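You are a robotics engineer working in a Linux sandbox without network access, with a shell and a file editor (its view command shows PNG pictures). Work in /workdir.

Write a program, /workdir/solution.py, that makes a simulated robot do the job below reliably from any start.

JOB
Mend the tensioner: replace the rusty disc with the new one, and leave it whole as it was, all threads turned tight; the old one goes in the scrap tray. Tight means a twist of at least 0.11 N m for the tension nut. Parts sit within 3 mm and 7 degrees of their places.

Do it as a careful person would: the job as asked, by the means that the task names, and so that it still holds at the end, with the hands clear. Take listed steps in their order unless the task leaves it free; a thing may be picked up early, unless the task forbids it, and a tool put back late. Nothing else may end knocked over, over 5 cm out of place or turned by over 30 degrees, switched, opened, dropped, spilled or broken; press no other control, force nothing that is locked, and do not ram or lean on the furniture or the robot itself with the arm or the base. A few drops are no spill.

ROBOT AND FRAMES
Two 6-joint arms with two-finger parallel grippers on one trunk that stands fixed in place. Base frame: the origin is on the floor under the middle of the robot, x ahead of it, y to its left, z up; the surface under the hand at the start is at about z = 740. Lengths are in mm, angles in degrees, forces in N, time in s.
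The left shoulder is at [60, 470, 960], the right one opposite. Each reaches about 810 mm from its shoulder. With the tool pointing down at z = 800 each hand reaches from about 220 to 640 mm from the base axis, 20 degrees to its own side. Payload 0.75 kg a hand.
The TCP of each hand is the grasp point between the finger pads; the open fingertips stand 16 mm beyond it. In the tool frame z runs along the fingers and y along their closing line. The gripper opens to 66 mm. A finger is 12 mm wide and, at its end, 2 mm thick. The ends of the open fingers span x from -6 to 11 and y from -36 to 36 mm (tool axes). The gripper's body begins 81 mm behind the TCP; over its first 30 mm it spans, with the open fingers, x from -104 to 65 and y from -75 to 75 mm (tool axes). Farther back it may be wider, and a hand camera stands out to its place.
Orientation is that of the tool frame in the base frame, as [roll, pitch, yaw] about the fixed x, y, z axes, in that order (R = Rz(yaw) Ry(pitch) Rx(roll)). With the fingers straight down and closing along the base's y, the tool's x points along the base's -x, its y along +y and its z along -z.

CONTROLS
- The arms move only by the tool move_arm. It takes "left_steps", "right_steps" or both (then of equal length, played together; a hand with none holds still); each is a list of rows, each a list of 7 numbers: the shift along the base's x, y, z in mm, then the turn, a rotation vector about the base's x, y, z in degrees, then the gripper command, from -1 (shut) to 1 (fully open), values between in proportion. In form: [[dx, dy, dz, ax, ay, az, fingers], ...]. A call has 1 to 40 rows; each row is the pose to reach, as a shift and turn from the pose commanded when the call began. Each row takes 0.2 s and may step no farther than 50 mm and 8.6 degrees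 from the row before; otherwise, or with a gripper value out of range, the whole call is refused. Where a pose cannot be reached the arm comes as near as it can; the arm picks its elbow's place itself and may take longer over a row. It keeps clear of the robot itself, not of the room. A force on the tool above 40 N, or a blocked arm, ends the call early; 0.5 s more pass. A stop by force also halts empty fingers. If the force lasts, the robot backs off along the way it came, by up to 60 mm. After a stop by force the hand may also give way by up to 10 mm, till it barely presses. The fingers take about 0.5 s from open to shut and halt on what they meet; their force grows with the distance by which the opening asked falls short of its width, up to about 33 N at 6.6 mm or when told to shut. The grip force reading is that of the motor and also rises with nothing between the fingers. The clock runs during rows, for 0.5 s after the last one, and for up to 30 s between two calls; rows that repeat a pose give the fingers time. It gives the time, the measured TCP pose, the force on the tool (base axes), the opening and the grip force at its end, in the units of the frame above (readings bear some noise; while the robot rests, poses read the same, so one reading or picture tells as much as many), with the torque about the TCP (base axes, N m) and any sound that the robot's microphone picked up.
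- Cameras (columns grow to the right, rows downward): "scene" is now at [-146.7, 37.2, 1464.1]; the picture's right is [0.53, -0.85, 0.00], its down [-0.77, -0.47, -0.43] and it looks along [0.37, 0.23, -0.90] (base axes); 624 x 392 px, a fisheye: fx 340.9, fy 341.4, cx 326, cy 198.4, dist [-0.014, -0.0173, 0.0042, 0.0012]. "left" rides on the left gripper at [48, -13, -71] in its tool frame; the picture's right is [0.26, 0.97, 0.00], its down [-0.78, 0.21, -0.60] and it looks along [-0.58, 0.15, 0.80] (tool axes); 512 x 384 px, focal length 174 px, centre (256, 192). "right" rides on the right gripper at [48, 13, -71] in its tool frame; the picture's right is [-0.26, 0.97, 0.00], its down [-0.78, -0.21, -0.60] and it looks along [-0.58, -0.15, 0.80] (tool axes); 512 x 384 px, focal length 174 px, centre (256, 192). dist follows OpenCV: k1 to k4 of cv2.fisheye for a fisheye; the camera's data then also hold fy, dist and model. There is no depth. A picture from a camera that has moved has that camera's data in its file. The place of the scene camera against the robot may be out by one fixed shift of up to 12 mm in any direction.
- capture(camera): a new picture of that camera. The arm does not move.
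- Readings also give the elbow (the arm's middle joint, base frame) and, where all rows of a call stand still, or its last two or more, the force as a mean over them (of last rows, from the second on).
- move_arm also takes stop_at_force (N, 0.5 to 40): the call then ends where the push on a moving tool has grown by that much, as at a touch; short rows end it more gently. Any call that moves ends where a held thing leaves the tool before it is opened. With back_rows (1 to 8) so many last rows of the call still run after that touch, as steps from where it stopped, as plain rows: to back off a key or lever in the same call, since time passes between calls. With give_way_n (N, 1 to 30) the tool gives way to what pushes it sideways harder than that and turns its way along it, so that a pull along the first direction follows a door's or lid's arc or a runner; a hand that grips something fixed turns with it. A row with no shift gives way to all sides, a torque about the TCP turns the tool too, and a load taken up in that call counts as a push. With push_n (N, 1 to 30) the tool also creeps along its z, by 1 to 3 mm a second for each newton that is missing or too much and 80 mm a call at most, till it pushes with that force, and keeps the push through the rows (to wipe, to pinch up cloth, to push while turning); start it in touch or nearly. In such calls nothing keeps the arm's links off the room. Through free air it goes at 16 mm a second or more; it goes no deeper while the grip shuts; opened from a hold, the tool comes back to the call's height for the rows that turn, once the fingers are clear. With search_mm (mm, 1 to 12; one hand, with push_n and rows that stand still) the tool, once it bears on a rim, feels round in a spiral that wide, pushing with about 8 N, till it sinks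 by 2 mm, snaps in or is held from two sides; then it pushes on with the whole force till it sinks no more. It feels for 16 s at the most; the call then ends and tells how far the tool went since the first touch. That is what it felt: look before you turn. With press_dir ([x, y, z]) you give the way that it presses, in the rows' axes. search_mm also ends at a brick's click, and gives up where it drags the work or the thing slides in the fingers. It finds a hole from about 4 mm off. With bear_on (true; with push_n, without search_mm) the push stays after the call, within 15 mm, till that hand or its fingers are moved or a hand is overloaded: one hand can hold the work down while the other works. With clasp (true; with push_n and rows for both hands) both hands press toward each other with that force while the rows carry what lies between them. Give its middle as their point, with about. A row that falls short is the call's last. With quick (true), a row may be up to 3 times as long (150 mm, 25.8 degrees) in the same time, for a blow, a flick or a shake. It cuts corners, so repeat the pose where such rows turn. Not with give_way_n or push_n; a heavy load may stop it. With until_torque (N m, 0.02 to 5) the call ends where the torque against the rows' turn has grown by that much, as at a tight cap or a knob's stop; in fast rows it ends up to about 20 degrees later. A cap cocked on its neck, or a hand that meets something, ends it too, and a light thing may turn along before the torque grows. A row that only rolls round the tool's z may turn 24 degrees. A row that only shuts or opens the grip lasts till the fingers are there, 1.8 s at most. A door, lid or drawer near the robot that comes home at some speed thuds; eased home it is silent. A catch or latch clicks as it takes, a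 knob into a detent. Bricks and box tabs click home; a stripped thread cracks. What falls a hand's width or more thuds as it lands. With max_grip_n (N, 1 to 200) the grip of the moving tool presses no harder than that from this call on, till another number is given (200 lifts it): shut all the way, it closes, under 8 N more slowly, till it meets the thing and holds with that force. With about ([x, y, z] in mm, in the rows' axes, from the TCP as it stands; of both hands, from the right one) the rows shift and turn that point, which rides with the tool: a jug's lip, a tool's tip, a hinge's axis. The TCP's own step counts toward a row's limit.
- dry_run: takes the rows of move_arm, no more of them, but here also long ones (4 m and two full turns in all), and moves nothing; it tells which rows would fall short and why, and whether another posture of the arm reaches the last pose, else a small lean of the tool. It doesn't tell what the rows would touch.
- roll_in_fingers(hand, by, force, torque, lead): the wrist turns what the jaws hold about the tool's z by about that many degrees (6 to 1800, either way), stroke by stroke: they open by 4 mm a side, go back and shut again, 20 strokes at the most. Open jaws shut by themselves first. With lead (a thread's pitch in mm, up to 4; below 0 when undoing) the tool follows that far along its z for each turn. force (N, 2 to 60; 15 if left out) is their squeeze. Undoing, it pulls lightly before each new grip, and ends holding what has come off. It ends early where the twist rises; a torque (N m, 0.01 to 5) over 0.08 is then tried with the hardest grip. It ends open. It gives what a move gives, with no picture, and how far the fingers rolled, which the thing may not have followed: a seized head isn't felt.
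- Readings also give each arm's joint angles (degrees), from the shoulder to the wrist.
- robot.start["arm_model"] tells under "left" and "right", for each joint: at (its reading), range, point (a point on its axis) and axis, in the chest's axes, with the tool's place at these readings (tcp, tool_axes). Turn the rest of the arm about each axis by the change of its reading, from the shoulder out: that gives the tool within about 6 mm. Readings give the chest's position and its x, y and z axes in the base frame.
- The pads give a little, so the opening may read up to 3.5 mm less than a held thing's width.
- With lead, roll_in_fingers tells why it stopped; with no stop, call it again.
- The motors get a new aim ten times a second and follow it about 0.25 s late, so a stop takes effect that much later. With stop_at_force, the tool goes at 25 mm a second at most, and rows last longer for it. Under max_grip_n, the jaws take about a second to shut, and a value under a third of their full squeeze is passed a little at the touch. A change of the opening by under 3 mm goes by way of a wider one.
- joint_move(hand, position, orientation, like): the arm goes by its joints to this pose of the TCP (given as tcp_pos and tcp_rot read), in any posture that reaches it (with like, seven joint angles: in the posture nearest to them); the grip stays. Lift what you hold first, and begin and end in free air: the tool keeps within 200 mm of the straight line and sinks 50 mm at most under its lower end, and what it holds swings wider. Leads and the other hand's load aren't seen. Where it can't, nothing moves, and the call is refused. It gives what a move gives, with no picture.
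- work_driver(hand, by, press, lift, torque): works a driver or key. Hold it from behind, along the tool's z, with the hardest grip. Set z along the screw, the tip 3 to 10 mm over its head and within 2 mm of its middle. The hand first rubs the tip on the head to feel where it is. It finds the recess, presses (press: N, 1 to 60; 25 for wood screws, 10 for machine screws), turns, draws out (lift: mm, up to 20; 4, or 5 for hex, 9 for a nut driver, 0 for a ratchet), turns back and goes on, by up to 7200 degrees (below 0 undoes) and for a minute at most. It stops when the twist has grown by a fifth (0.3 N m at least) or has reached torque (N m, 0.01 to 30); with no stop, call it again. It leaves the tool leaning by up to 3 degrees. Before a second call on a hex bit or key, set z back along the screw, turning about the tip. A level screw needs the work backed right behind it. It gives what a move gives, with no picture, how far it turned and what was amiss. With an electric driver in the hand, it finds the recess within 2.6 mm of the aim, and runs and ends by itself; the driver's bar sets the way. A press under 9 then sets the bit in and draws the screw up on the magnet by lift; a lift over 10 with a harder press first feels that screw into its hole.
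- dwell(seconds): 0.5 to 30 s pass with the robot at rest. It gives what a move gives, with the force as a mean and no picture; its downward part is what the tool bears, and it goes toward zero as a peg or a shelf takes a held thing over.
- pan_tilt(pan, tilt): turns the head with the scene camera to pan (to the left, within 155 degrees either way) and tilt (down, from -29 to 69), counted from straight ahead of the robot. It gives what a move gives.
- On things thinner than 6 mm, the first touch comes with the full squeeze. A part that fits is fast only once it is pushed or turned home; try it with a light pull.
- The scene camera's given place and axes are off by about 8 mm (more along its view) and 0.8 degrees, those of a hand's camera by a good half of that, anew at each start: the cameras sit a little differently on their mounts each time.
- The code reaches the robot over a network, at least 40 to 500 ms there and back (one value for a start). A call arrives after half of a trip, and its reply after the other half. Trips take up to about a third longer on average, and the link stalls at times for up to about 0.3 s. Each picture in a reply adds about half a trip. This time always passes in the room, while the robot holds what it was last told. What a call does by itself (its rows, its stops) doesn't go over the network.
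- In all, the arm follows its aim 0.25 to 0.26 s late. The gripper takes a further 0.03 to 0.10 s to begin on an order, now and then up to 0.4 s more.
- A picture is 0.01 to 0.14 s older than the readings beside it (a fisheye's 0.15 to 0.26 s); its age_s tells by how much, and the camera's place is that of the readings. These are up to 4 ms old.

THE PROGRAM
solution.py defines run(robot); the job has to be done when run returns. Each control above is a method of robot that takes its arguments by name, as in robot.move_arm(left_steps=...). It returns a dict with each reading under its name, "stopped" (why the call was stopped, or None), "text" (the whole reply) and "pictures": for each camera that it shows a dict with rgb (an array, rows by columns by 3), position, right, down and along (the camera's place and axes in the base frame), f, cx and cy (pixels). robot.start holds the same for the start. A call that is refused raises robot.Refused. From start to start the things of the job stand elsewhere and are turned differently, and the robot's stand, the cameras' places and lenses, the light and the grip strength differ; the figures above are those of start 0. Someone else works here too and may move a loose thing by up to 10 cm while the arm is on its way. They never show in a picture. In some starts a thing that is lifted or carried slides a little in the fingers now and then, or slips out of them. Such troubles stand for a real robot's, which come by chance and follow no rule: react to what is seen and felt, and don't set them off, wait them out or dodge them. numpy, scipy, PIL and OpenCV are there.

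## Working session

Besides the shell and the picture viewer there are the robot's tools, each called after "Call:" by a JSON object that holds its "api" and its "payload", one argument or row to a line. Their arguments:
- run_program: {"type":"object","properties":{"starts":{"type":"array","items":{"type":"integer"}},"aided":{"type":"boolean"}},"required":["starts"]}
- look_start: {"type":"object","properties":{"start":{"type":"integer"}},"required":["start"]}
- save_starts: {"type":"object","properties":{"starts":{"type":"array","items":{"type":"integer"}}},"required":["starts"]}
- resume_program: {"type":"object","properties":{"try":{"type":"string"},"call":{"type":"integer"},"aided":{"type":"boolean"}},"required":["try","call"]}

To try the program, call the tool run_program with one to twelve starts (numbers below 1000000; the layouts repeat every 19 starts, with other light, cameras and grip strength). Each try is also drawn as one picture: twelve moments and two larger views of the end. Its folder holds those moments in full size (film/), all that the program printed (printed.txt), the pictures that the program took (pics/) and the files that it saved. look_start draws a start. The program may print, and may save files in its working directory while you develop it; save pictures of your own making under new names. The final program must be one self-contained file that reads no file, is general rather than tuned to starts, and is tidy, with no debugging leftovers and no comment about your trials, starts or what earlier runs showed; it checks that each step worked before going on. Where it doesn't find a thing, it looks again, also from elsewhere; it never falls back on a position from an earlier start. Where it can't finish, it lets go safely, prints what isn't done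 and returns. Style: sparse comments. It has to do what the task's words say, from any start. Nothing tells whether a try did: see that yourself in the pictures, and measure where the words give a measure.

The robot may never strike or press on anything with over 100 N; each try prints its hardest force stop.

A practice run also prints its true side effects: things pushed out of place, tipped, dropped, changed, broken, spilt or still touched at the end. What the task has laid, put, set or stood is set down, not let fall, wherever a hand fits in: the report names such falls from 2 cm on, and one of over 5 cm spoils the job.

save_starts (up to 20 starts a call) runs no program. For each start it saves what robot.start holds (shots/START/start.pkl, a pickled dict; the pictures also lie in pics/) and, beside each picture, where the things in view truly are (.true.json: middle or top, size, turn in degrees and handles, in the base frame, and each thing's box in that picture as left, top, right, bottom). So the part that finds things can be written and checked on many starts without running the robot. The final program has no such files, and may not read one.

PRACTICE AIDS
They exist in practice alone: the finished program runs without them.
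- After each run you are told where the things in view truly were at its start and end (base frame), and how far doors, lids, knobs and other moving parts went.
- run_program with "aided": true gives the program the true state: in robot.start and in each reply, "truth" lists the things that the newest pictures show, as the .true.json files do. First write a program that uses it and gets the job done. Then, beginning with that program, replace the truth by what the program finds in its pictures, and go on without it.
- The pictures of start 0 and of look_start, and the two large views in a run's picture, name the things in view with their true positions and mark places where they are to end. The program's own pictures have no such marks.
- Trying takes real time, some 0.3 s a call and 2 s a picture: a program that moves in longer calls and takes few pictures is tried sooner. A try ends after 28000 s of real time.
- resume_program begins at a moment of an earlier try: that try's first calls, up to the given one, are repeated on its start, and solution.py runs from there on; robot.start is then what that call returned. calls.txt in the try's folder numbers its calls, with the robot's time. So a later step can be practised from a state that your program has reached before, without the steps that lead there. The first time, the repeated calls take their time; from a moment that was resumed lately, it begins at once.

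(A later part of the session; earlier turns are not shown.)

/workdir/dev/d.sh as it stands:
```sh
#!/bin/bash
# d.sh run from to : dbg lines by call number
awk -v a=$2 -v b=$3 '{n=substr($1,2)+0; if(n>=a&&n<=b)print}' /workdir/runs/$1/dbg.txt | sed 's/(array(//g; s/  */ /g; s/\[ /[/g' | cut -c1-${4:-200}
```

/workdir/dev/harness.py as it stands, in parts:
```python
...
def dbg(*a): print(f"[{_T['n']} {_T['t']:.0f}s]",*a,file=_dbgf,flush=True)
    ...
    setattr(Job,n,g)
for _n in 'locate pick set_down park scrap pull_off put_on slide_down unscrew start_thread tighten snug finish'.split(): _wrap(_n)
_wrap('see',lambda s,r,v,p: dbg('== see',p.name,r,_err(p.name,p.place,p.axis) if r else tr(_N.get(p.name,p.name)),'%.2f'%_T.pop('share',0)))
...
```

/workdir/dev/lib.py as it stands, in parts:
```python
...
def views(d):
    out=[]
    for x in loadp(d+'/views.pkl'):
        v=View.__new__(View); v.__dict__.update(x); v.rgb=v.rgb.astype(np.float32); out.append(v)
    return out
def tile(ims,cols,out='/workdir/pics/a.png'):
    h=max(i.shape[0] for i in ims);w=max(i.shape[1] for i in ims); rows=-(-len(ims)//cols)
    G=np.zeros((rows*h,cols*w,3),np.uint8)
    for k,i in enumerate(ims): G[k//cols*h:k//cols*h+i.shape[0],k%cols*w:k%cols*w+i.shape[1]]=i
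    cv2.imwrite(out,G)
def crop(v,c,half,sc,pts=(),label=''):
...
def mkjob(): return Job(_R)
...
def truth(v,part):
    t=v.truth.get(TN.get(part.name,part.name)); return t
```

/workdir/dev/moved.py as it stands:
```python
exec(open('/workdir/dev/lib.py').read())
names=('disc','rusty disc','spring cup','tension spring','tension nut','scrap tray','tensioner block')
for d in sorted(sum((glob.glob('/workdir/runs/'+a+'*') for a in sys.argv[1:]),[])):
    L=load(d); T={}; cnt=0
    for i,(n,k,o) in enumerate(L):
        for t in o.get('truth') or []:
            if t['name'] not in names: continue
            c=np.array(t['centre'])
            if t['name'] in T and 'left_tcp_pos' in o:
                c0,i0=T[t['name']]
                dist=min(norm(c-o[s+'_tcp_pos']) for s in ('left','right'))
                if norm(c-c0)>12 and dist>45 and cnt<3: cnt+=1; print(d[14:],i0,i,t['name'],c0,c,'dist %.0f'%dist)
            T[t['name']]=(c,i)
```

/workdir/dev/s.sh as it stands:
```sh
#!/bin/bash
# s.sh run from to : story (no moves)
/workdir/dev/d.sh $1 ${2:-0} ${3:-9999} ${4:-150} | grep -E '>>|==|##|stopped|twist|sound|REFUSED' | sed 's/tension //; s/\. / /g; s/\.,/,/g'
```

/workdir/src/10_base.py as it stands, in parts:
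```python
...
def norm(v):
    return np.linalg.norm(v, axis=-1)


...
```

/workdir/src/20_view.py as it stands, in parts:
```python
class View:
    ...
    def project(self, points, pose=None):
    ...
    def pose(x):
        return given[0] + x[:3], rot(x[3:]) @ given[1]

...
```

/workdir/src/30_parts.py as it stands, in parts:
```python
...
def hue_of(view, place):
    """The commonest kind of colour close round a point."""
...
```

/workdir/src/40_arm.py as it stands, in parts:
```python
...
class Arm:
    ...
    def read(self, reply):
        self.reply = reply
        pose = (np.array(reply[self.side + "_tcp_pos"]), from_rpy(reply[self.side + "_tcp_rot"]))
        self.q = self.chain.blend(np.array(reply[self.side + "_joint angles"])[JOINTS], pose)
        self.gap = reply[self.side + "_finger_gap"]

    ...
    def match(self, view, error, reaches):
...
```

Call:
{"api": "run_program", "payload": {
  "starts": [0,1,3,5,7,8,11,13,15,17,18,28],
  "aided": true
}}

```text
start 0: the program ran to its end; ended at 809 s after 470 calls; force stops 0; side effects: none; picture: runs/021_start0/film.png
truly, at the start (base frame, mm): disc middle [288.0, 174.0, 753.0], turned 158.0 degrees; spring cup middle [340.0, -10.0, 814.0], turned -90.0 degrees; tension nut middle [340.0, -10.0, 843.0], turned -90.0 degrees; rusty disc middle [340.0, -10.0, 803.0], turned -90.0 degrees; scrap top [340.0, -145.0, 752.0], turned -90.0 degrees; scrap tray middle [340.0, -145.0, 759.0], turned -90.0 degrees; tensioner block middle [340.0, -10.0, 795.0], turned -90.0 degrees; service board middle [310.0, -10.0, 744.0], turned -90.0 degrees; tensioner leaflet middle [630.0, -85.0, 873.0], turned -90.0 degrees; embroidery hoop middle [504.0, 189.0, 744.0], turned -20.0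 degrees
truly, at the end (base frame, mm): disc middle [342.0, -16.0, 803.0], turned -92.0 degrees; tension nut middle [342.0, -15.0, 843.0], turned -152.0 degrees; rusty disc middle [341.0, -147.0, 757.0], turned -80.0 degrees; scrap top [340.0, -145.0, 752.0], turned -90.0 degrees; lint roller middle [460.0, 410.0, 766.0], turned -85.0 degrees; sponge middle [550.0, 360.0, 756.0]; scrap tray middle [340.0, -145.0, 759.0], turned -90.0 degrees; embroidery hoop middle [504.0, 189.0, 744.0], turned -20.0 degrees; linen square middle [593.0, -523.0, 753.0], its own corners [[459.0, -390.0, 753.0], [467.0, -647.0, 759.0], [710.0, -648.0, 753.0], [704.0, -392.0, 759.0]], 100% lying open; wool pressing mat middle [590.0, -520.0, 746.0], turned -90.0 degrees; folded fabric middle [670.0, 440.0, 748.0], turned -87.0 degrees
The tensioner is mended, its nut tight at 0.20 N m, the rusty disc in the tray.

start 1: the program ran to its end; ended at 569 s after 330 calls; force stops 0; side effects: none; picture: runs/021_start1/film.png
truly, at the start (base frame, mm): disc middle [212.0, -50.0, 753.0], turned 152.0 degrees; spring cup middle [290.0, -110.0, 814.0], turned -90.0 degrees; tension nut middle [290.0, -110.0, 843.0], turned -90.0 degrees; rusty disc middle [290.0, -110.0, 803.0], turned -90.0 degrees; scrap top [290.0, -245.0, 752.0], turned -90.0 degrees; tensioner block middle [290.0, -110.0, 795.0], turned -90.0 degrees; service board middle [260.0, -110.0, 744.0], turned -90.0 degrees; embroidery hoop middle [454.0, 89.0, 744.0], turned -20.0 degrees; scrap tray middle [290.0, -245.0, 759.0], turned -90.0 degrees; tensioner leaflet middle [580.0, -185.0, 873.0], turned -90.0 degrees; lint roller middle [410.0, 310.0, 766.0], turned -85.0 degrees; linen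 square middle [543.0, -623.0, 753.0], its own corners [[409.0, -490.0, 753.0], [417.0, -747.0, 759.0], [660.0, -748.0, 753.0], [654.0, -492.0, 759.0]], 100% lying open; wool pressing mat middle [540.0, -620.0, 746.0], turned -90.0 degrees; sponge middle [500.0, 260.0, 756.0]; embroidery hoop middle [623.0, 102.0, 744.0], turned 40.0 degrees
truly, at the end (base frame, mm): disc middle [289.0, -112.0, 803.0], turned 29.0 degrees; spring cup middle [289.0, -112.0, 814.0], turned -90.0 degrees; tension nut middle [289.0, -112.0, 843.0], turned -139.0 degrees; rusty disc middle [290.0, -246.0, 757.0], turned -102.0 degrees; scrap top [290.0, -245.0, 752.0], turned -90.0 degrees; lint roller middle [410.0, 310.0, 766.0], turned -85.0 degrees; scrap tray middle [290.0, -245.0, 759.0], turned -90.0 degrees; sponge middle [500.0, 260.0, 756.0]; tensioner leaflet middle [580.0, -185.0, 873.0], turned -90.0 degrees; tensioner block middle [289.0, -112.0, 795.0], turned -89.0 degrees; folded fabric middle [620.0, 340.0, 748.0], turned -87.0 degrees; service board middle [260.0, -110.0, 744.0], turned -90.0 degrees; linen square middle [543.0, -623.0, 753.0], its own corners [[409.0, -490.0, 753.0], [417.0, -747.0, 759.0], [660.0, -748.0, 753.0], [654.0, -492.0, 759.0]], 100% lying open; wool pressing mat middle [540.0, -620.0, 746.0], turned -90.0 degrees; embroidery hoop middle [454.0, 89.0, 744.0], turned -20.0 degrees
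The tensioner is mended, its nut tight at 0.20 N m, the rusty disc in the tray.

start 3: the program ran to its end; ended at 881 s after 470 calls; force stops 0; side effects: none; picture: runs/021_start3/film.png
truly, at the start (base frame, mm): disc middle [345.0, 151.0, 753.0], turned 102.0 degrees; spring cup middle [390.0, -10.0, 814.0], turned -90.0 degrees; tension spring middle [390.0, -10.0, 826.0], turned -90.0 degrees; tension nut middle [390.0, -10.0, 843.0], turned -90.0 degrees; rusty disc middle [390.0, -10.0, 803.0], turned -90.0 degrees; scrap top [390.0, -145.0, 752.0], turned -90.0 degrees; tensioner block middle [390.0, -10.0, 795.0], turned -90.0 degrees; embroidery hoop middle [554.0, 189.0, 744.0], turned -20.0 degrees; service board middle [360.0, -10.0, 744.0], turned -90.0 degrees; lint roller middle [510.0, 410.0, 766.0], turned -85.0 degrees; scrap tray middle [390.0, -145.0, 759.0], turned -90.0 degrees; sponge middle [600.0, 360.0, 756.0]; embroidery hoop middle [723.0, 202.0, 744.0], turned 40.0 degrees; tensioner leaflet middle [680.0, -85.0, 873.0], turned -90.0 degrees
truly, at the end (base frame, mm): disc middle [389.0, -7.0, 803.0], turned 93.0 degrees; spring cup middle [389.0, -7.0, 814.0], turned -110.0 degrees; tension nut middle [389.0, -6.0, 843.0], turned -46.0 degrees; rusty disc middle [391.0, -146.0, 757.0], turned -88.0 degrees; scrap top [391.0, -145.0, 752.0], turned -90.0 degrees; lint roller middle [510.0, 410.0, 766.0], turned -85.0 degrees; scrap tray middle [391.0, -145.0, 759.0], turned -90.0 degrees; sponge middle [600.0, 360.0, 756.0]; embroidery hoop middle [554.0, 189.0, 744.0], turned -20.0 degrees; linen square middle [643.0, -523.0, 753.0], its own corners [[509.0, -390.0, 753.0], [517.0, -647.0,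 759.0], [760.0, -648.0, 753.0], [754.0, -392.0, 759.0]], 100% lying open; wool pressing mat middle [640.0, -520.0, 746.0], turned -90.0 degrees
The tensioner is mended, its nut tight at 0.22 N m, the rusty disc in the tray.

start 5: the program ran to its end; ended at 708 s after 412 calls; force stops 1, the hardest at 40 N; side effects: none; picture: runs/021_start5/film.png
truly, at the start (base frame, mm): disc middle [406.0, 158.0, 753.0], turned -179.0 degrees; spring cup middle [490.0, 90.0, 814.0], turned -90.0 degrees; tension nut middle [490.0, 90.0, 843.0], turned -90.0 degrees; rusty disc middle [490.0, 90.0, 803.0], turned -90.0 degrees; scrap top [490.0, -45.0, 752.0], turned -90.0 degrees; scrap tray middle [490.0, -45.0, 759.0], turned -90.0 degrees; tensioner block middle [490.0, 90.0, 795.0], turned -90.0 degrees; service board middle [460.0, 90.0, 744.0], turned -90.0 degrees
truly, at the end (base frame, mm): disc middle [488.0, 91.0, 803.0], turned -179.0 degrees; spring cup middle [488.0, 92.0, 814.0], turned -90.0 degrees; tension nut middle [488.0, 92.0, 843.0], turned -109.0 degrees; rusty disc middle [495.0, -47.0, 757.0], turned -89.0 degrees; scrap top [490.0, -45.0, 752.0], turned -90.0 degrees; lint roller middle [610.0, 510.0, 766.0], turned -85.0 degrees; tensioner block middle [488.0, 92.0, 795.0], turned -91.0 degrees; service board middle [460.0, 90.0, 744.0], turned -90.0 degrees; embroidery hoop middle [654.0, 288.0, 744.0], turned -20.0 degrees
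The tensioner is mended, its nut tight at 0.17 N m, the rusty disc in the tray.

start 7: the program ran to its end; ended at 602 s after 268 calls; force stops 5, the hardest at 40 N; side effects: none; picture: runs/021_start7/film.png
truly, at the start (base frame, mm): disc middle [470.0, 47.0, 750.0], turned -163.0 degrees; spring cup middle [390.0, -10.0, 814.0], turned -90.0 degrees; tension spring middle [390.0, -10.0, 826.0], turned -90.0 degrees; tension nut middle [390.0, -10.0, 843.0], turned -90.0 degrees; rusty disc middle [390.0, -10.0, 803.0], turned -90.0 degrees; scrap top [390.0, -145.0, 752.0], turned -90.0 degrees; tensioner block middle [390.0, -10.0, 795.0], turned -90.0 degrees; scrap tray middle [390.0, -145.0, 759.0], turned -90.0 degrees; service board middle [360.0, -10.0, 744.0], turned -90.0 degrees; embroidery hoop middle [554.0, 189.0, 744.0], turned -20.0 degrees; tensioner leaflet middle [680.0, -85.0, 873.0], turned -90.0 degrees; lint roller middle [510.0, 410.0, 766.0], turned -85.0 degrees; sponge middle [600.0, 360.0, 756.0]
truly, at the end (base frame, mm): disc middle [470.0, 47.0, 750.0], turned -163.0 degrees; spring cup middle [290.0, -130.0, 754.0], turned -86.0 degrees; tension nut middle [289.0, 29.0, 756.0], turned 159.0 degrees; rusty disc middle [390.0, -143.0, 757.0], turned -98.0 degrees; scrap top [390.0, -145.0, 752.0], turned -90.0 degrees; tensioner block middle [383.0, -19.0, 795.0], turned -86.0 degrees; embroidery hoop middle [554.0, 189.0, 744.0], turned -20.0 degrees; service board middle [360.0, -10.0, 744.0], turned -90.0 degrees; scrap tray middle [390.0, -145.0, 759.0], turned -90.0 degrees; tensioner leaflet middle [680.0, -85.0, 873.0], turned -90.0 degrees; embroidery hoop middle [723.0, 202.0, 744.0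], turned 40.0 degrees; lint roller middle [510.0, 410.0, 766.0], turned -85.0 degrees; sponge middle [600.0, 360.0, 756.0]; linen square middle [643.0, -523.0, 753.0], its own corners [[509.0, -390.0, 753.0], [517.0, -647.0, 759.0], [760.0, -648.0, 753.0], [754.0, -392.0, 759.0]], 100% lying open; wool pressing mat middle [640.0, -520.0, 746.0], turned -90.0 degrees; folded fabric middle [720.0, 440.0, 748.0], turned -87.0 degrees
Stopped: row 1 steps farther than a row can; nothing moved. Not done: put on the new disc; put on the spring cup; put on the tension spring; put on the tension nut; tighten the nut.

start 8: the program ran to its end; ended at 1420 s after 623 calls; force stops 0; side effects: none; picture: runs/021_start8/film.png
truly, at the start (base frame, mm): disc middle [407.0, 135.0, 751.0], turned 40.0 degrees; spring cup middle [340.0, -60.0, 814.0], turned -90.0 degrees; tension spring middle [340.0, -60.0, 826.0], turned -90.0 degrees; tension nut middle [340.0, -60.0, 843.0], turned -90.0 degrees; rusty disc middle [340.0, -60.0, 803.0], turned -90.0 degrees; scrap top [340.0, -195.0, 752.0], turned -90.0 degrees; tensioner block middle [340.0, -60.0, 795.0], turned -90.0 degrees; service board middle [310.0, -60.0, 744.0], turned -90.0 degrees; embroidery hoop middle [504.0, 139.0, 744.0], turned -20.0 degrees; lint roller middle [460.0, 360.0, 766.0], turned -85.0 degrees; scrap tray middle [340.0, -195.0, 759.0], turned -90.0 degrees; sponge middle [550.0, 310.0, 756.0]; tensioner leaflet middle [630.0, -135.0, 873.0], turned -90.0 degrees; embroidery hoop middle [673.0, 152.0, 744.0], turned 40.0 degrees
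truly, at the end (base frame, mm): disc middle [340.0, -63.0, 803.0], turned 74.0 degrees; tension spring middle [339.0, -63.0, 826.0], turned 114.0 degrees; tension nut middle [340.0, -63.0, 843.0], turned -161.0 degrees; rusty disc middle [336.0, -190.0, 757.0], turned -101.0 degrees; scrap top [337.0, -190.0, 752.0], turned -90.0 degrees; lint roller middle [460.0, 360.0, 766.0], turned -85.0 degrees; scrap tray middle [337.0, -190.0, 759.0], turned -90.0 degrees; sponge middle [550.0, 310.0, 756.0]; linen square middle [593.0, -573.0, 753.0], its own corners [[459.0, -440.0, 753.0], [467.0, -697.0, 759.0], [710.0, -698.0, 753.0], [704.0, -442.0, 759.0]], 100% lying open; wool pressing mat middle [590.0, -570.0, 746.0], turned -90.0 degrees; embroidery hoop middle [497.0, 138.0, 744.0], turned -20.0 degrees; tensioner block middle [340.0, -63.0, 795.0], turned -90.0 degrees; folded fabric middle [670.0, 390.0, 748.0], turned -87.0 degrees; service board middle [311.0, -60.0, 744.0], turned -90.0 degrees; tensioner leaflet middle [630.0, -135.0, 873.0], turned -90.0 degrees
The tensioner is mended, its nut tight at 0.20 N m, the rusty disc in the tray.

start 11: the program ran to its end; ended at 660 s after 329 calls; force stops 0; side effects: none; picture: runs/021_start11/film.png
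truly, at the start (base frame, mm): disc middle [410.0, 77.0, 753.0], turned 30.0 degrees; tension nut middle [490.0, 90.0, 843.0], turned -90.0 degrees; scrap top [494.0, 274.0, 752.0], turned -173.0 degrees; scrap tray middle [494.0, 274.0, 759.0], turned -173.0 degrees; tensioner block middle [490.0, 90.0, 795.0], turned -90.0 degrees; service board middle [460.0, 90.0, 744.0], turned -90.0 degrees; embroidery hoop middle [654.0, 288.0, 744.0], turned -20.0 degrees; lint roller middle [610.0, 510.0, 766.0], turned -85.0 degrees
truly, at the end (base frame, mm): disc middle [490.0, 90.0, 803.0], turned 36.0 degrees; spring cup middle [491.0, 89.0, 814.0], turned -91.0 degrees; tension nut middle [490.0, 89.0, 843.0], turned -133.0 degrees; rusty disc middle [495.0, 273.0, 757.0], turned -81.0 degrees; scrap top [495.0, 273.0, 752.0], turned -173.0 degrees; scrap tray middle [495.0, 273.0, 759.0], turned -173.0 degrees; lint roller middle [610.0, 510.0, 766.0], turned -85.0 degrees; tensioner block middle [490.0, 89.0, 795.0], turned -91.0 degrees; service board middle [461.0, 89.0, 744.0], turned -90.0 degrees; embroidery hoop middle [654.0, 288.0, 744.0], turned -20.0 degrees
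The tensioner is mended, its nut tight at 0.18 N m, the rusty disc in the tray.

start 13: the program ran to its end; ended at 770 s after 388 calls; force stops 0; side effects: none; picture: runs/021_start13/film.png
truly, at the start (base frame, mm): disc middle [361.0, -54.0, 753.0], turned -164.0 degrees; spring cup middle [440.0, -60.0, 814.0], turned -90.0 degrees; tension nut middle [440.0, -60.0, 843.0], turned -90.0 degrees; rusty disc middle [440.0, -60.0, 803.0], turned -90.0 degrees; scrap top [463.0, 100.0, 752.0], turned 127.0 degrees; scrap tray middle [463.0, 100.0, 759.0], turned 127.0 degrees; tensioner block middle [440.0, -60.0, 795.0], turned -90.0 degrees; service board middle [410.0, -60.0, 744.0], turned -90.0 degrees; embroidery hoop middle [604.0, 139.0, 744.0], turned -20.0 degrees; lint roller middle [560.0, 360.0, 766.0], turned -85.0 degrees; sponge middle [650.0, 310.0, 756.0]
truly, at the end (base frame, mm): spring cup middle [428.0, -60.0, 814.0], turned -91.0 degrees; tension nut middle [428.0, -60.0, 843.0], turned -159.0 degrees; rusty disc middle [463.0, 101.0, 757.0], turned -56.0 degrees; scrap top [463.0, 101.0, 752.0], turned 127.0 degrees; lint roller middle [560.0, 360.0, 766.0], turned -85.0 degrees; scrap tray middle [463.0, 101.0, 759.0], turned 127.0 degrees; sponge middle [650.0, 310.0, 756.0]; tensioner block middle [428.0, -60.0, 795.0], turned -90.0 degrees; service board middle [410.0, -59.0, 744.0], turned -90.0 degrees
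The tensioner is mended, its nut tight at 0.20 N m, the rusty disc in the tray.

start 15: the program ran to its end; ended at 1106 s after 425 calls; force stops 1, the hardest at 40 N; side effects: none; picture: runs/021_start15/film.png
truly, at the start (base frame, mm): disc middle [413.0, 147.0, 752.0], turned -38.0 degrees; spring cup middle [340.0, 40.0, 814.0], turned -90.0 degrees; tension nut middle [340.0, 40.0, 843.0], turned -90.0 degrees; rusty disc middle [340.0, 40.0, 803.0], turned -90.0 degrees; scrap top [340.0, -95.0, 752.0], turned -90.0 degrees; scrap tray middle [340.0, -95.0, 759.0], turned -90.0 degrees; tensioner block middle [340.0, 40.0, 795.0], turned -90.0 degrees; service board middle [310.0, 40.0, 744.0], turned -90.0 degrees; embroidery hoop middle [504.0, 239.0, 744.0], turned -20.0 degrees; lint roller middle [460.0, 460.0, 766.0], turned -85.0 degrees; tensioner leaflet middle [630.0, -35.0, 873.0], turned -90.0 degrees; sponge middle [550.0, 410.0, 756.0]
truly, at the end (base frame, mm): disc middle [471.0, 125.0, 745.0], turned -30.0 degrees; spring cup middle [381.0, 201.0, 754.0], turned -73.0 degrees; tension spring middle [294.0, 188.0, 757.0], turned -84.0 degrees; tension nut middle [341.0, 150.0, 756.0], turned 169.0 degrees; rusty disc middle [340.0, -95.0, 757.0], turned -97.0 degrees; scrap top [340.0, -95.0, 752.0], turned -90.0 degrees; lint roller middle [460.0, 460.0, 766.0], turned -85.0 degrees; sponge middle [550.0, 410.0, 756.0]; embroidery hoop middle [504.0, 239.0, 744.0], turned -20.0 degrees; linen square middle [593.0, -473.0, 753.0], its own corners [[459.0, -340.0, 753.0], [467.0, -597.0, 759.0], [710.0, -598.0, 753.0], [704.0, -342.0, 759.0]], 100% lying open; wool pressing mat middle [590.0, -470.0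, 746.0], turned -90.0 degrees; scrap tray middle [340.0, -95.0, 759.0], turned -90.0 degrees; folded fabric middle [670.0, 490.0, 748.0], turned -87.0 degrees; tensioner block middle [340.0, 41.0, 795.0], turned -89.0 degrees
Stopped: the new disc keeps going astray. Not done: put on the new disc; put on the spring cup; put on the tension spring; put on the tension nut; tighten the nut.

start 17: the program ran to its end; ended at 891 s after 540 calls; force stops 0; side effects: none; picture: runs/021_start17/film.png
truly, at the start (base frame, mm): disc middle [484.0, 123.0, 753.0], turned 60.0 degrees; spring cup middle [490.0, -60.0, 814.0], turned -90.0 degrees; tension nut middle [490.0, -60.0, 843.0], turned -90.0 degrees; rusty disc middle [490.0, -60.0, 803.0], turned -90.0 degrees; scrap top [490.0, -195.0, 752.0], turned -90.0 degrees; scrap tray middle [490.0, -195.0, 759.0], turned -90.0 degrees; tensioner block middle [490.0, -60.0, 795.0], turned -90.0 degrees; service board middle [460.0, -60.0, 744.0], turned -90.0 degrees
truly, at the end (base frame, mm): disc middle [491.0, -47.0, 803.0], turned 30.0 degrees; spring cup middle [491.0, -47.0, 814.0], turned -91.0 degrees; tension spring middle [491.0, -47.0, 826.0], turned -91.0 degrees; tension nut middle [491.0, -47.0, 843.0], turned -139.0 degrees; rusty disc middle [489.0, -194.0, 757.0], turned -69.0 degrees; scrap top [489.0, -195.0, 752.0], turned -90.0 degrees; scrap tray middle [489.0, -195.0, 759.0], turned -90.0 degrees; lint roller middle [610.0, 360.0, 766.0], turned -85.0 degrees
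The tensioner is mended, its nut tight at 0.20 N m, the rusty disc in the tray.

start 18: the program ran to its end; ended at 583 s after 320 calls; force stops 0; side effects: none; picture: runs/021_start18/film.png
truly, at the start (base frame, mm): disc middle [320.0, 272.0, 753.0], turned -90.0 degrees; spring cup middle [390.0, 90.0, 814.0], turned -90.0 degrees; tension spring middle [390.0, 90.0, 826.0], turned -90.0 degrees; tension nut middle [390.0, 90.0, 843.0], turned -90.0 degrees; rusty disc middle [390.0, 90.0, 803.0], turned -90.0 degrees; scrap top [390.0, -45.0, 752.0], turned -90.0 degrees; scrap tray middle [390.0, -45.0, 759.0], turned -90.0 degrees; tensioner block middle [390.0, 90.0, 795.0], turned -90.0 degrees; service board middle [360.0, 90.0, 744.0], turned -90.0 degrees; lint roller middle [510.0, 510.0, 766.0], turned -85.0 degrees; embroidery hoop middle [554.0, 289.0, 744.0], turned -20.0 degrees; tensioner leaflet middle [680.0, 15.0, 873.0], turned -90.0 degrees; sponge middle [600.0, 460.0, 756.0]
truly, at the end (base frame, mm): disc middle [389.0, 90.0, 803.0], turned -103.0 degrees; spring cup middle [389.0, 90.0, 814.0], turned -89.0 degrees; tension nut middle [388.0, 90.0, 843.0], turned 124.0 degrees; rusty disc middle [390.0, -44.0, 757.0], turned -98.0 degrees; scrap top [390.0, -45.0, 752.0], turned -90.0 degrees; lint roller middle [510.0, 510.0, 766.0], turned -85.0 degrees; embroidery hoop middle [554.0, 289.0, 744.0], turned -20.0 degrees; sponge middle [600.0, 460.0, 756.0]; tensioner block middle [388.0, 90.0, 795.0], turned -91.0 degrees; linen square middle [643.0, -423.0, 753.0], its own corners [[509.0, -290.0, 753.0], [517.0, -547.0, 759.0], [760.0, -548.0, 753.0], [754.0, -292.0, 759.0]], 100% lying open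; service board middle [360.0, 90.0, 744.0], turned -90.0 degrees; wool pressing mat middle [640.0, -420.0, 746.0], turned -90.0 degrees
The tensioner is mended, its nut tight at 0.22 N m, the rusty disc in the tray.

start 28: the program ran to its end; ended at 696 s after 440 calls; force stops 0; side effects: none; picture: runs/021_start28/film.png
truly, at the start (base frame, mm): disc middle [345.0, 97.0, 753.0], turned 2.0 degrees; spring cup middle [440.0, -10.0, 814.0], turned -90.0 degrees; tension spring middle [440.0, -10.0, 826.0], turned -90.0 degrees; tension nut middle [440.0, -10.0, 843.0], turned -90.0 degrees; rusty disc middle [440.0, -10.0, 803.0], turned -90.0 degrees; scrap top [440.0, -145.0, 752.0], turned -90.0 degrees; scrap tray middle [440.0, -145.0, 759.0], turned -90.0 degrees; tensioner block middle [440.0, -10.0, 795.0], turned -90.0 degrees; service board middle [410.0, -10.0, 744.0], turned -90.0 degrees; embroidery hoop middle [604.0, 189.0, 744.0], turned -20.0 degrees; lint roller middle [560.0, 410.0, 766.0], turned -85.0 degrees; tensioner leaflet middle [730.0, -85.0, 873.0], turned -90.0 degrees
truly, at the end (base frame, mm): disc middle [446.0, -15.0, 803.0], turned -2.0 degrees; spring cup middle [446.0, -14.0, 814.0], turned -98.0 degrees; tension spring middle [446.0, -14.0, 826.0], turned -98.0 degrees; tension nut middle [446.0, -15.0, 843.0], turned -115.0 degrees; rusty disc middle [439.0, -146.0, 757.0], turned -97.0 degrees; scrap top [440.0, -146.0, 752.0], turned -90.0 degrees; lint roller middle [560.0, 410.0, 766.0], turned -85.0 degrees; scrap tray middle [440.0, -146.0, 759.0], turned -90.0 degrees; sponge middle [650.0, 360.0, 756.0]; embroidery hoop middle [604.0, 189.0, 744.0], turned -20.0 degrees
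The tensioner is mended, its nut tight at 0.19 N m, the rusty disc in the tray.
```

```bash
cd /workdir && cat > dev/sum.sh <<'X'
#!/bin/bash
# sum.sh 021 : one line of steps per run
for d in /workdir/runs/$1*; do echo -n "$(basename $d): "; grep -E '>>|##|stopped|sound|REFUSED' $d/dbg.txt | python3 -c "
import sys,re
o=[]
for l in sys.stdin:
    n=re.match(r'\[(\d+)',l)[1]; l=l.replace('tension nut','N').replace('tension spring','S').replace('spring cup','C').replace('rusty disc','R').replace('new disc','D'); w=l.split()
    if w[2]=='>>':
        if w[3] not in('set_down','unscrew','finish'): o.append(w[3].replace('pull_','').replace('put_','').replace('_down','')+(''.join(w[4:5]) if w[3] not in('slide_down','start_thread','tighten') else '')+n)
    elif w[2]=='##': o.append('##SLIP:'+w[5]+n)
    else: o.append('!'+' '.join(l.split('):')[-1].split()[:4])+'@'+n)
print(*o)"; done
X
chmod +x dev/sum.sh; dev/sum.sh 021; python3 dev/moved.py 021 | head -20
```

```text
021_start0: offN9 parkN64 offS73 parkS83 offC94 parkC103 offR114 scrapR124 pickD131 parkD151 pickD158 parkD173 pickD180 parkD189 pickD196 parkD203 pickD210 parkD218 pickD227 parkD239 pickD246 parkD255 pickD264 onD277 slide285 pickC292 onC302 slide309 pickS316 onS332 slide341 pickN346 onN354 start_thread362 tighten366 snug399 snug425 snug455
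021_start1: offN9 parkN61 offS68 parkS77 offC86 parkC95 offR104 scrapR113 pickD120 onD131 slide137 pickC143 onC153 slide165 pickS171 onS179 parkS181 pickS188 onS199 slide204 pickN209 onN217 start_thread224 tighten228 snug263 snug288 snug313
021_start11: offN9 parkN69 offS78 parkS87 offC95 parkC104 offR111 scrapR122 pickD129 onD137 slide147 pickC154 onC162 slide172 pickS178 onS194 slide200 pickN205 onN214 start_thread222 tighten226 snug256 snug281 snug309
021_start13: offN9 parkN64 offS73 parkS81 offC88 parkC97 offR104 scrapR116 parkR116 pickR123 scrapR137 pickD144 onD154 slide160 pickC166 onC190 slide202 pickS208 onS224 slide237 pickN243 onN252 start_thread257 tighten261 snug307 snug334 snug367
021_start15: offN9 parkN67 offS74 parkS82 offC90 parkC99 offR106 scrapR115 pickD122 locateD125 pickD131 locateD134 pickD182 locateD187 pickD217 locateD220 pickD268 locateD273 pickD303 locateD306 pickD338 locateD341 !the force on the@360 pickD373 locateD376
021_start17: offN9 parkN121 offS130 parkS140 offC147 ##SLIP:pull_off160 locateC163 offC165 parkC175 offR182 scrapR194 pickD203 pickD210 parkD218 pickD227 onD239 slide247 pickC254 onC264 slide271 pickS276 onS304 slide311 pickN315 onN325 start_thread338 tighten342 snug429 snug446 snug463 snug478 snug504 snug522
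021_start18: offN9 parkN62 offS71 parkS79 offC86 parkC94 offR101 scrapR110 pickD118 onD128 slide136 pickC142 onC150 slide162 pickS168 onS177 slide189 pickN194 pickN197 onN206 start_thread212 tighten216 snug250 snug276 snug303
021_start28: offN9 ##SLIP:unscrew65 locateN68 offN70 parkN109 offS118 parkS126 offC133 parkC141 offR148 scrapR161 pickD168 parkD176 pickD185 onD198 slide205 pickC214 onC223 slide235 pickS241 onS249 slide255 pickN260 onN269 start_thread282 tighten286 snug360 snug378 snug397 snug415
021_start3: offN9 parkN80 offS89 parkS99 offC106 parkC116 offR123 scrapR132 parkR132 pickR141 scrapR155 parkR157 pickR172 scrapR180 pickD187 onD198 slide208 pickC214 onC225 parkC253 pickC262 onC272 slide286 pickS291 onS302 slide309 pickN314 onN323 start_thread329 tighten333 snug398 snug426 snug461
021_start5: offN9 parkN102 offS111 parkS127 offC134 parkC144 offR151 scrapR163 pickD170 onD178 slide190 pickC197 onC213 slide227 pickS232 onS243 slide255 pickN260 onN268 start_thread280 !the force on the@283 tighten287 snug335 snug367 snug393
021_start7: offN9 parkN73 offS82 parkS90 offC97 parkC110 offR117 scrapR129 pickD136 locateD143 !the force on the@144 !the force on the@166 pickD177 locateD183 !the force on the@184 !the force on the@208 pickD219 locateD225 !the force on the@248 pickD259 locateD266 ![266 602s] REFUSED move_arm@266 ![266 602s] REFUSED move_arm@266
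021_start8: offN9 parkN63 offS72 parkS83 offC92 parkC101 offR110 scrapR121 pickD128 locateD135 pickD173 locateD178 pickD210 locateD215 pickD247 locateD252 pickD284 locateD289 pickD341 parkD350 pickD359 parkD379 pickD386 onD398 slide404 pickC413 onC427 slide434 pickS440 onS467 slide480 pickN488 onN498 start_thread509 tighten513 snug550 snug577 snug604
021_start15 123 124 disc [413. 147. 752.] [471. 125. 745.] dist 68
021_start18 195 196 tension nut [292.  69. 756.] [312. 156. 756.] dist 101
```

```bash
cd /workdir && dev/d.sh 021_start7 136 147 190; echo; dev/s.sh 021_start15 122 190 | grep -E "disc"| cut -c1-110; echo; dev/d.sh 021_start8 128 136 170; echo; dev/s.sh 021_start0 131 204 | cut -c1-110
```

```text
[136 246s] look right 39/0 tcp [2.47 -130.99 803.85] shift [0.22 0.59 -0.34] tilt [0.16 0.21] gap 46.6 block [-6.81 -9.38 3.58] [-7., -9., 795.]), -86.0, 0)
[136 246s] == see rusty disc True err [1.6 0.2 -1. ] tilt 0/0 0.76
[136 246s] >> pick new disc
[137 251s] mv r 15 tcp [1.8 -130.8 947.7] err [-0.6 0.2 1.4] dq [0. -11.23 -10.7 -0.01 21.93 0.02] miss [0.05 -0.16 -0.03 0.06 0.14 -0.13] F [-3.6, -4.0, -2.0] g 46.6
[139 257s] mv l 16 tcp [-31.7 129.2 950.1] err [-1.7 -0.8 0.1] dq [35.2 37.4 -34.28 -0.01 -4.89 -9.81] miss [0.24 -0.09 0.12 -0.08 -0.01 0.28] F [4.9, -4.8, 2.1] g 66.0
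[140 257s] look left 177/26 tcp [-30.03 116.47 952.23] shift [1.62 -12.78 2.12] tilt [2.06 -0.83] gap 66.0 block [-6.85 -10.28 3.63] [-7., -9., 795.]), -86.0, 0)
[140 257s] == tray [-0.13 -137.33 88.91] [0., -135., 759.]), -90.0, 0)
[142 265s] mv l 29 tcp [85.3 63.1 789.3] err [-0.5 -0.2 -0.5] dq [-8.13 35.72 -32.94 8.4 -4.86 56.05] miss [0.04 -0.16 0.42 0.04 -0.36 -0.12] F [6.2, -5.8, -1.9] g 47.9
[143 265s] look left 56/0 tcp [88.52 63.16 789.83] shift [3.21 0.05 0.56] tilt [-1.24 -8.09] gap 47.9 block [-6.75 -10.25 3.63] [-7., -9., 795.]), -86.0, 0)
[143 265s] == see new disc False [80., 57., 750.]), -163.0, 19) 0.24
[143 265s] == see new disc False [80., 57., 750.]), -163.0, 19) 0.11
[143 265s] == tray [-0.13 -137.33 88.91] [0., -135., 759.]), -90.0, 0)
[143 265s] >> locate new disc
[144 270s] ! move_arm stopped in row 19 (left hand): the force on the tool passed its limit at 40 N (the readings are from after the stop); the commanded pose is now the measured one ['stops
[144 270s] mv l 16 tcp [86.6 66. 945.3] err [-1. 1.9 -0.7] dq [-0.07 -10.81 -8.8 -0.17 15.13 1.83] miss [-0.02 -0.35 0.74 -0.16 -0. 0.06] F [-14.2, 13.2, -5.5] g 47.9
[145 272s] ! joint_move None ['stops so far: 1, the hardest at 40 N']
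[146 280s] ! move_arm None ['stops so far: 1, the hardest at 40 N']
[146 280s] mv r 33 tcp [-3.1 -9.2 882.6] err [3.7 0.2 -3.7] dq [40.01 58.16 -57.63 -0.34 -2.86 29.91] miss [-0.38 1.29 -1.69 0.23 0.91 -0.29] F [-8.8, -13.3, -3.5] g 46.6
[147 280s] look right 140/54 tcp [-4.53 -9.6 883.34] shift [-1.41 -0.37 0.71] tilt [-0.58 -0.15] gap 46.6 block [-6.97 -8.89 3.46] [-7., -9., 795.]), -86.0, 0)
[147 280s] == on_post new disc False [80., 57., 750.]), -163.0, 19) 0.00

[122 245s] == see rusty disc True err [0.1 -0.7 0.1] tilt 0/0 0.70
[122 245s] >> pick new disc
[125 253s] == see new disc False [131, 85, 745.]), -30.0, 0) 0.06
[125 253s] == see new disc False [131, 85, 745.]), -30.0, 0) 0.16
[125 253s] >> locate new disc
[127 260s] == on_post new disc False [131, 85, 745.]), -30.0, 0) 0.00
[129 263s] == see new disc False [131, 85, 745.]), -30.0, 0) 0.79
[131 269s] == see new disc True err [2 0.5 -0.2] tilt 0/0 0.80
[131 269s] >> pick new disc
[134 278s] == see new disc False [131, 85, 745.]), -30.0, 0) 0.44
[134 278s] == see new disc False [131, 85, 745.]), -30.0, 0) 0.10
[134 278s] >> locate new disc
[136 284s] == on_post new disc False [131, 85, 745.]), -30.0, 0) 0.00
[138 288s] == see new disc False [131, 85, 745.]), -30.0, 0) 0.14
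[140 293s] == see new disc False [131, 85, 745.]), -30.0, 0) 0.16
[142 300s] == see rusty disc True err [0.6 -2.3 -2.7] tilt 0/0 0.80
[142 300s] == see new disc False [131, 85, 745.]), -30.0, 0) 0.20
[144 305s] == see new disc False [131, 85, 745.]), -30.0, 0) 0.00
[146 312s] == see new disc False [131, 85, 745.]), -30.0, 0) 0.11
[150 320s] == see rusty disc True err [-0 -0.5 -2 ] tilt 0/0 0.97
[150 320s] == see new disc False [131, 85, 745.]), -30.0, 0) 0.69
[152 325s] == see rusty disc True err [1.6 -3.8 -4.5] tilt 0/0 0.53
[152 325s] == see new disc False [131, 85, 745.]), -30.0, 0) 0.65
[154 330s] == see rusty disc True err [0.8 -1.5 -2.2] tilt 0/0 0.87
[154 330s] == see new disc False [131, 85, 745.]), -30.0, 0) 0.38
[156 337s] == see new disc False [131, 85, 745.]), -30.0, 0) 0.10
[158 344s] == see new disc False [131, 85, 745.]), -30.0, 0) 0.15
[160 351s] == see rusty disc True err [0.1 -0.1 -1.6] tilt 0/0 0.78
[160 351s] == see new disc False [131, 85, 745.]), -30.0, 0) 0.15
[164 362s] == on_post new disc False [131, 85, 745.]), -30.0, 0) 0.00
[166 366s] == see new disc False [131, 85, 745.]), -30.0, 0) 0.81
[168 371s] == see new disc False [131, 85, 745.]), -30.0, 0) 0.80
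[170 378s] == see rusty disc True err [1.4 -4.3 -4.7] tilt 0/0 0.57
[170 378s] == see new disc False [131, 85, 745.]), -30.0, 0) 0.55
[172 383s] == see new disc False [131, 85, 745.]), -30.0, 0) 0.11
[174 390s] == see new disc False [131, 85, 745.]), -30.0, 0) 0.36
[178 402s] == see rusty disc True err [2.3 -4.3 -5.2] tilt 0/0 0.66
[178 402s] == see new disc False [131, 85, 745.]), -30.0, 0) 0.85
[180 407s] == see rusty disc True err [0.9 -1.4 -2.2] tilt 0/0 0.89
[180 407s] == see new disc False [131, 85, 745.]), -30.0, 0) 0.38
[182 414s] == see new disc True err [0.7 0.2 0.4] tilt 0/0 0.78
[182 414s] >> pick new disc
[187 428s] == see new disc False [131, 85, 745.]), -30.0, 0) 0.43
[187 428s] == see new disc False [131, 85, 745.]), -30.0, 0) 0.11
[187 428s] >> locate new disc
[189 434s] == on_post new disc False [131, 85, 745.]), -30.0, 0) 0.00

[128 272s] look right 50/4 tcp [1.5 -133.15 803.33] shift [0.38 0.12 -0.59] tilt [0.17 -0.24] gap 46.6 block [0.21 0.62 0.55] [0., -1., 795.]), -89.0, 0)
[128 272s] == see rusty disc True err [2.4 0.8 -3.7] tilt 0/0 0.63
[128 272s] >> pick new disc
[129 278s] mv r 15 tcp [-0.1 -133. 944.6] err [-1.6 0.2 -1.7] dq [0. -14.12 -10.09 0.1 24.21 -0.18] miss [0.15 0.05 0.27 0.06 -0.13 0.11] F [-2.7, -3.9, -4.9] g 46.6
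[131 284s] mv l 17 tcp [-29.4 131.1 950.8] err [0.6 1.1 0.8] dq [41.51 35.5 -31.14 0.1 -5.72 -3.63] miss [-0.1 -0.05 -0.07 -0.09 0.26 -0.02] F [-1.3, 1.5, -1.1] g 65.8
[132 284s] look left 184/37 tcp [-20.54 136.92 949.98] shift [8.86 5.82 -0.8 ] tilt [4.79 1.41] gap 65.8 block [0.27 -1.25 0.62] [0., -1., 795.]), -89.0, 0)
[132 284s] == see tension spring True err [1.2 -2.3 -0.2] tilt 0/0 0.67
[132 284s] == see tension nut True err [0.4 -2.7 -0.6] tilt 0/0 0.87
[132 284s] == tray [-3.95 -131.02 90.44] [-4., -131., 759.]), -90.0, 0)
[134 292s] mv l 22 tcp [69.9 203.1 791.5] err [-0.8 -0.9 1.6] dq [-21.61 9.51 21.04 29.93 -40.75 -28.14] miss [0.12 -0.26 0.15 0.15 -0.03 -0.29] F [-0.3, -0.5, 0.4] g 47.
[135 292s] look left 74/4 tcp [70.67 203.63 791.69] shift [0.81 0.5 0.23] tilt [3.54 -19.5 ] gap 47.8 block [0.01 -1.29 0.71] [0., -1., 795.]), -89.0, 0)
[135 292s] == see new disc False [67., 196., 751.]), 41.0, 23) 0.17
[135 292s] == see new disc False [67., 196., 751.]), 41.0, 23) 0.25
[135 292s] == tray [-3.95 -131.02 90.44] [-4., -131., 759.]), -90.0, 0)
[135 292s] >> locate new disc
[136 297s] mv l 16 tcp [70.3 205.2 945.2] err [-0.3 1.6 -0. ] dq [-0. -14.85 -9.28 -8.33 22.67 11.78] miss [-0.02 -0.19 0.23 -0.33 0.01 0.27] F [-4.0, 2.4, -4.7] g 47.8

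[131 258s] == see rusty disc True err [0.7 0.5 -0.7] tilt 0/0 0.80
[131 258s] >> pick new disc
[135 268s] == see nut True err [-1.5 -1.4 -0.4] tilt 0/0 0.77
[135 268s] == tray [0.5 -139.61 85.82] [0, -135, 759.]), -90.0, 0)
[138 276s] == see new disc True err [-1.2 0.9 1.4] tilt 0/0 0.62
[142 281s] == see new disc True err [-0.7 0.7 0.4] tilt 0/0 0.70
[148 289s] == see new disc True err [-0.7 0.7 0.3] tilt 0/0 0.67
[151 293s] == in_hand new disc [3.07 -0.02 12.86] off 1.2 err [-1 1 0.9] tilt 1/1 0.72
[151 293s] >> park new disc
[153 298s] == in_hand new disc [3.01 0.08 13.32] off 0.7 err [-1.4 0.4 1.3] tilt 1/0 0.95
[153 298s] >> set_down new disc
[158 308s] == see new disc True err [-1.4 -0.2 1.8] tilt 0/0 0.90
[158 308s] >> pick new disc
[164 326s] == see new disc True err [-0.1 0.4 -0.3] tilt 0/0 0.97
[168 331s] == see new disc True err [-0.4 0.1 -0.1] tilt 0/0 0.96
[170 333s] == see new disc True err [-0.2 0.3 -0.2] tilt 0/0 0.94
[173 337s] == in_hand new disc [1.97 -0.3 12.64] off 8.8 err [0.2 0.3 0 ] tilt 0/0 0.89
[173 337s] >> park new disc
[175 340s] == in_hand new disc [1.82 -0.33 12.97] off 8.8 err [0.2 1 -0.1] tilt 4/4 0.84
[175 340s] >> set_down new disc
[180 349s] == see new disc True err [0.2 0.1 -0.3] tilt 0/0 0.97
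[180 349s] >> pick new disc
[183 355s] == see new disc True err [-0.2 0 -0.3] tilt 0/0 0.97
[186 359s] == see new disc True err [-0.5 -0.2 0 ] tilt 0/0 0.94
[189 362s] == in_hand new disc [2.96 -0.3 12.54] off 9.8 err [-0.2 0.2 0.2] tilt 1/0 0.89
[189 362s] >> park new disc
[191 367s] == in_hand new disc [3.1 -0.25 12.49] off 10.8 err [0.6 0.2 0.5] tilt 2/3 0.85
[191 367s] >> set_down new disc
[196 376s] == see new disc True err [0.7 0.7 -0.2] tilt 0/0 0.96
[196 376s] >> pick new disc
[198 378s] == see new disc True err [0.8 0.8 -0.2] tilt 0/0 0.97
[200 380s] == see new disc True err [0.5 0.7 -0.1] tilt 0/0 0.93
[203 384s] == in_hand new disc [2.82 -0.25 13.73] off 9.1 err [0.3 0.8 -0.2] tilt 0/0 0.84
[203 384s] >> park new disc
```

```bash
cd /workdir && cat > /tmp/a.py <<'X'
exec(open('/workdir/dev/lib.py').read())
job=mkjob(); ims=[]
for d,ns in (('021_start7',(7,140,143,183)),('021_start8',(7,132,135,178)),('021_start15',(7,125,129,131,134,166,187,220)),('020_start2',(130,131,132,133,134,135,136,137,138))):
  for v in views('runs/'+d):
    if v.n in ns:
        t=truth(v,job.disc)[0]; big=norm(t-v.pose[0])<170
        ims.append(crop(v,v.project(t),41 if big else 20,3 if big else 6,[],f"{d[4:]} {v.n} {hue_of(v,t)}"))
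tile(ims[:18],6)
X
python3 /tmp/a.py
```

```text
(no output)
```

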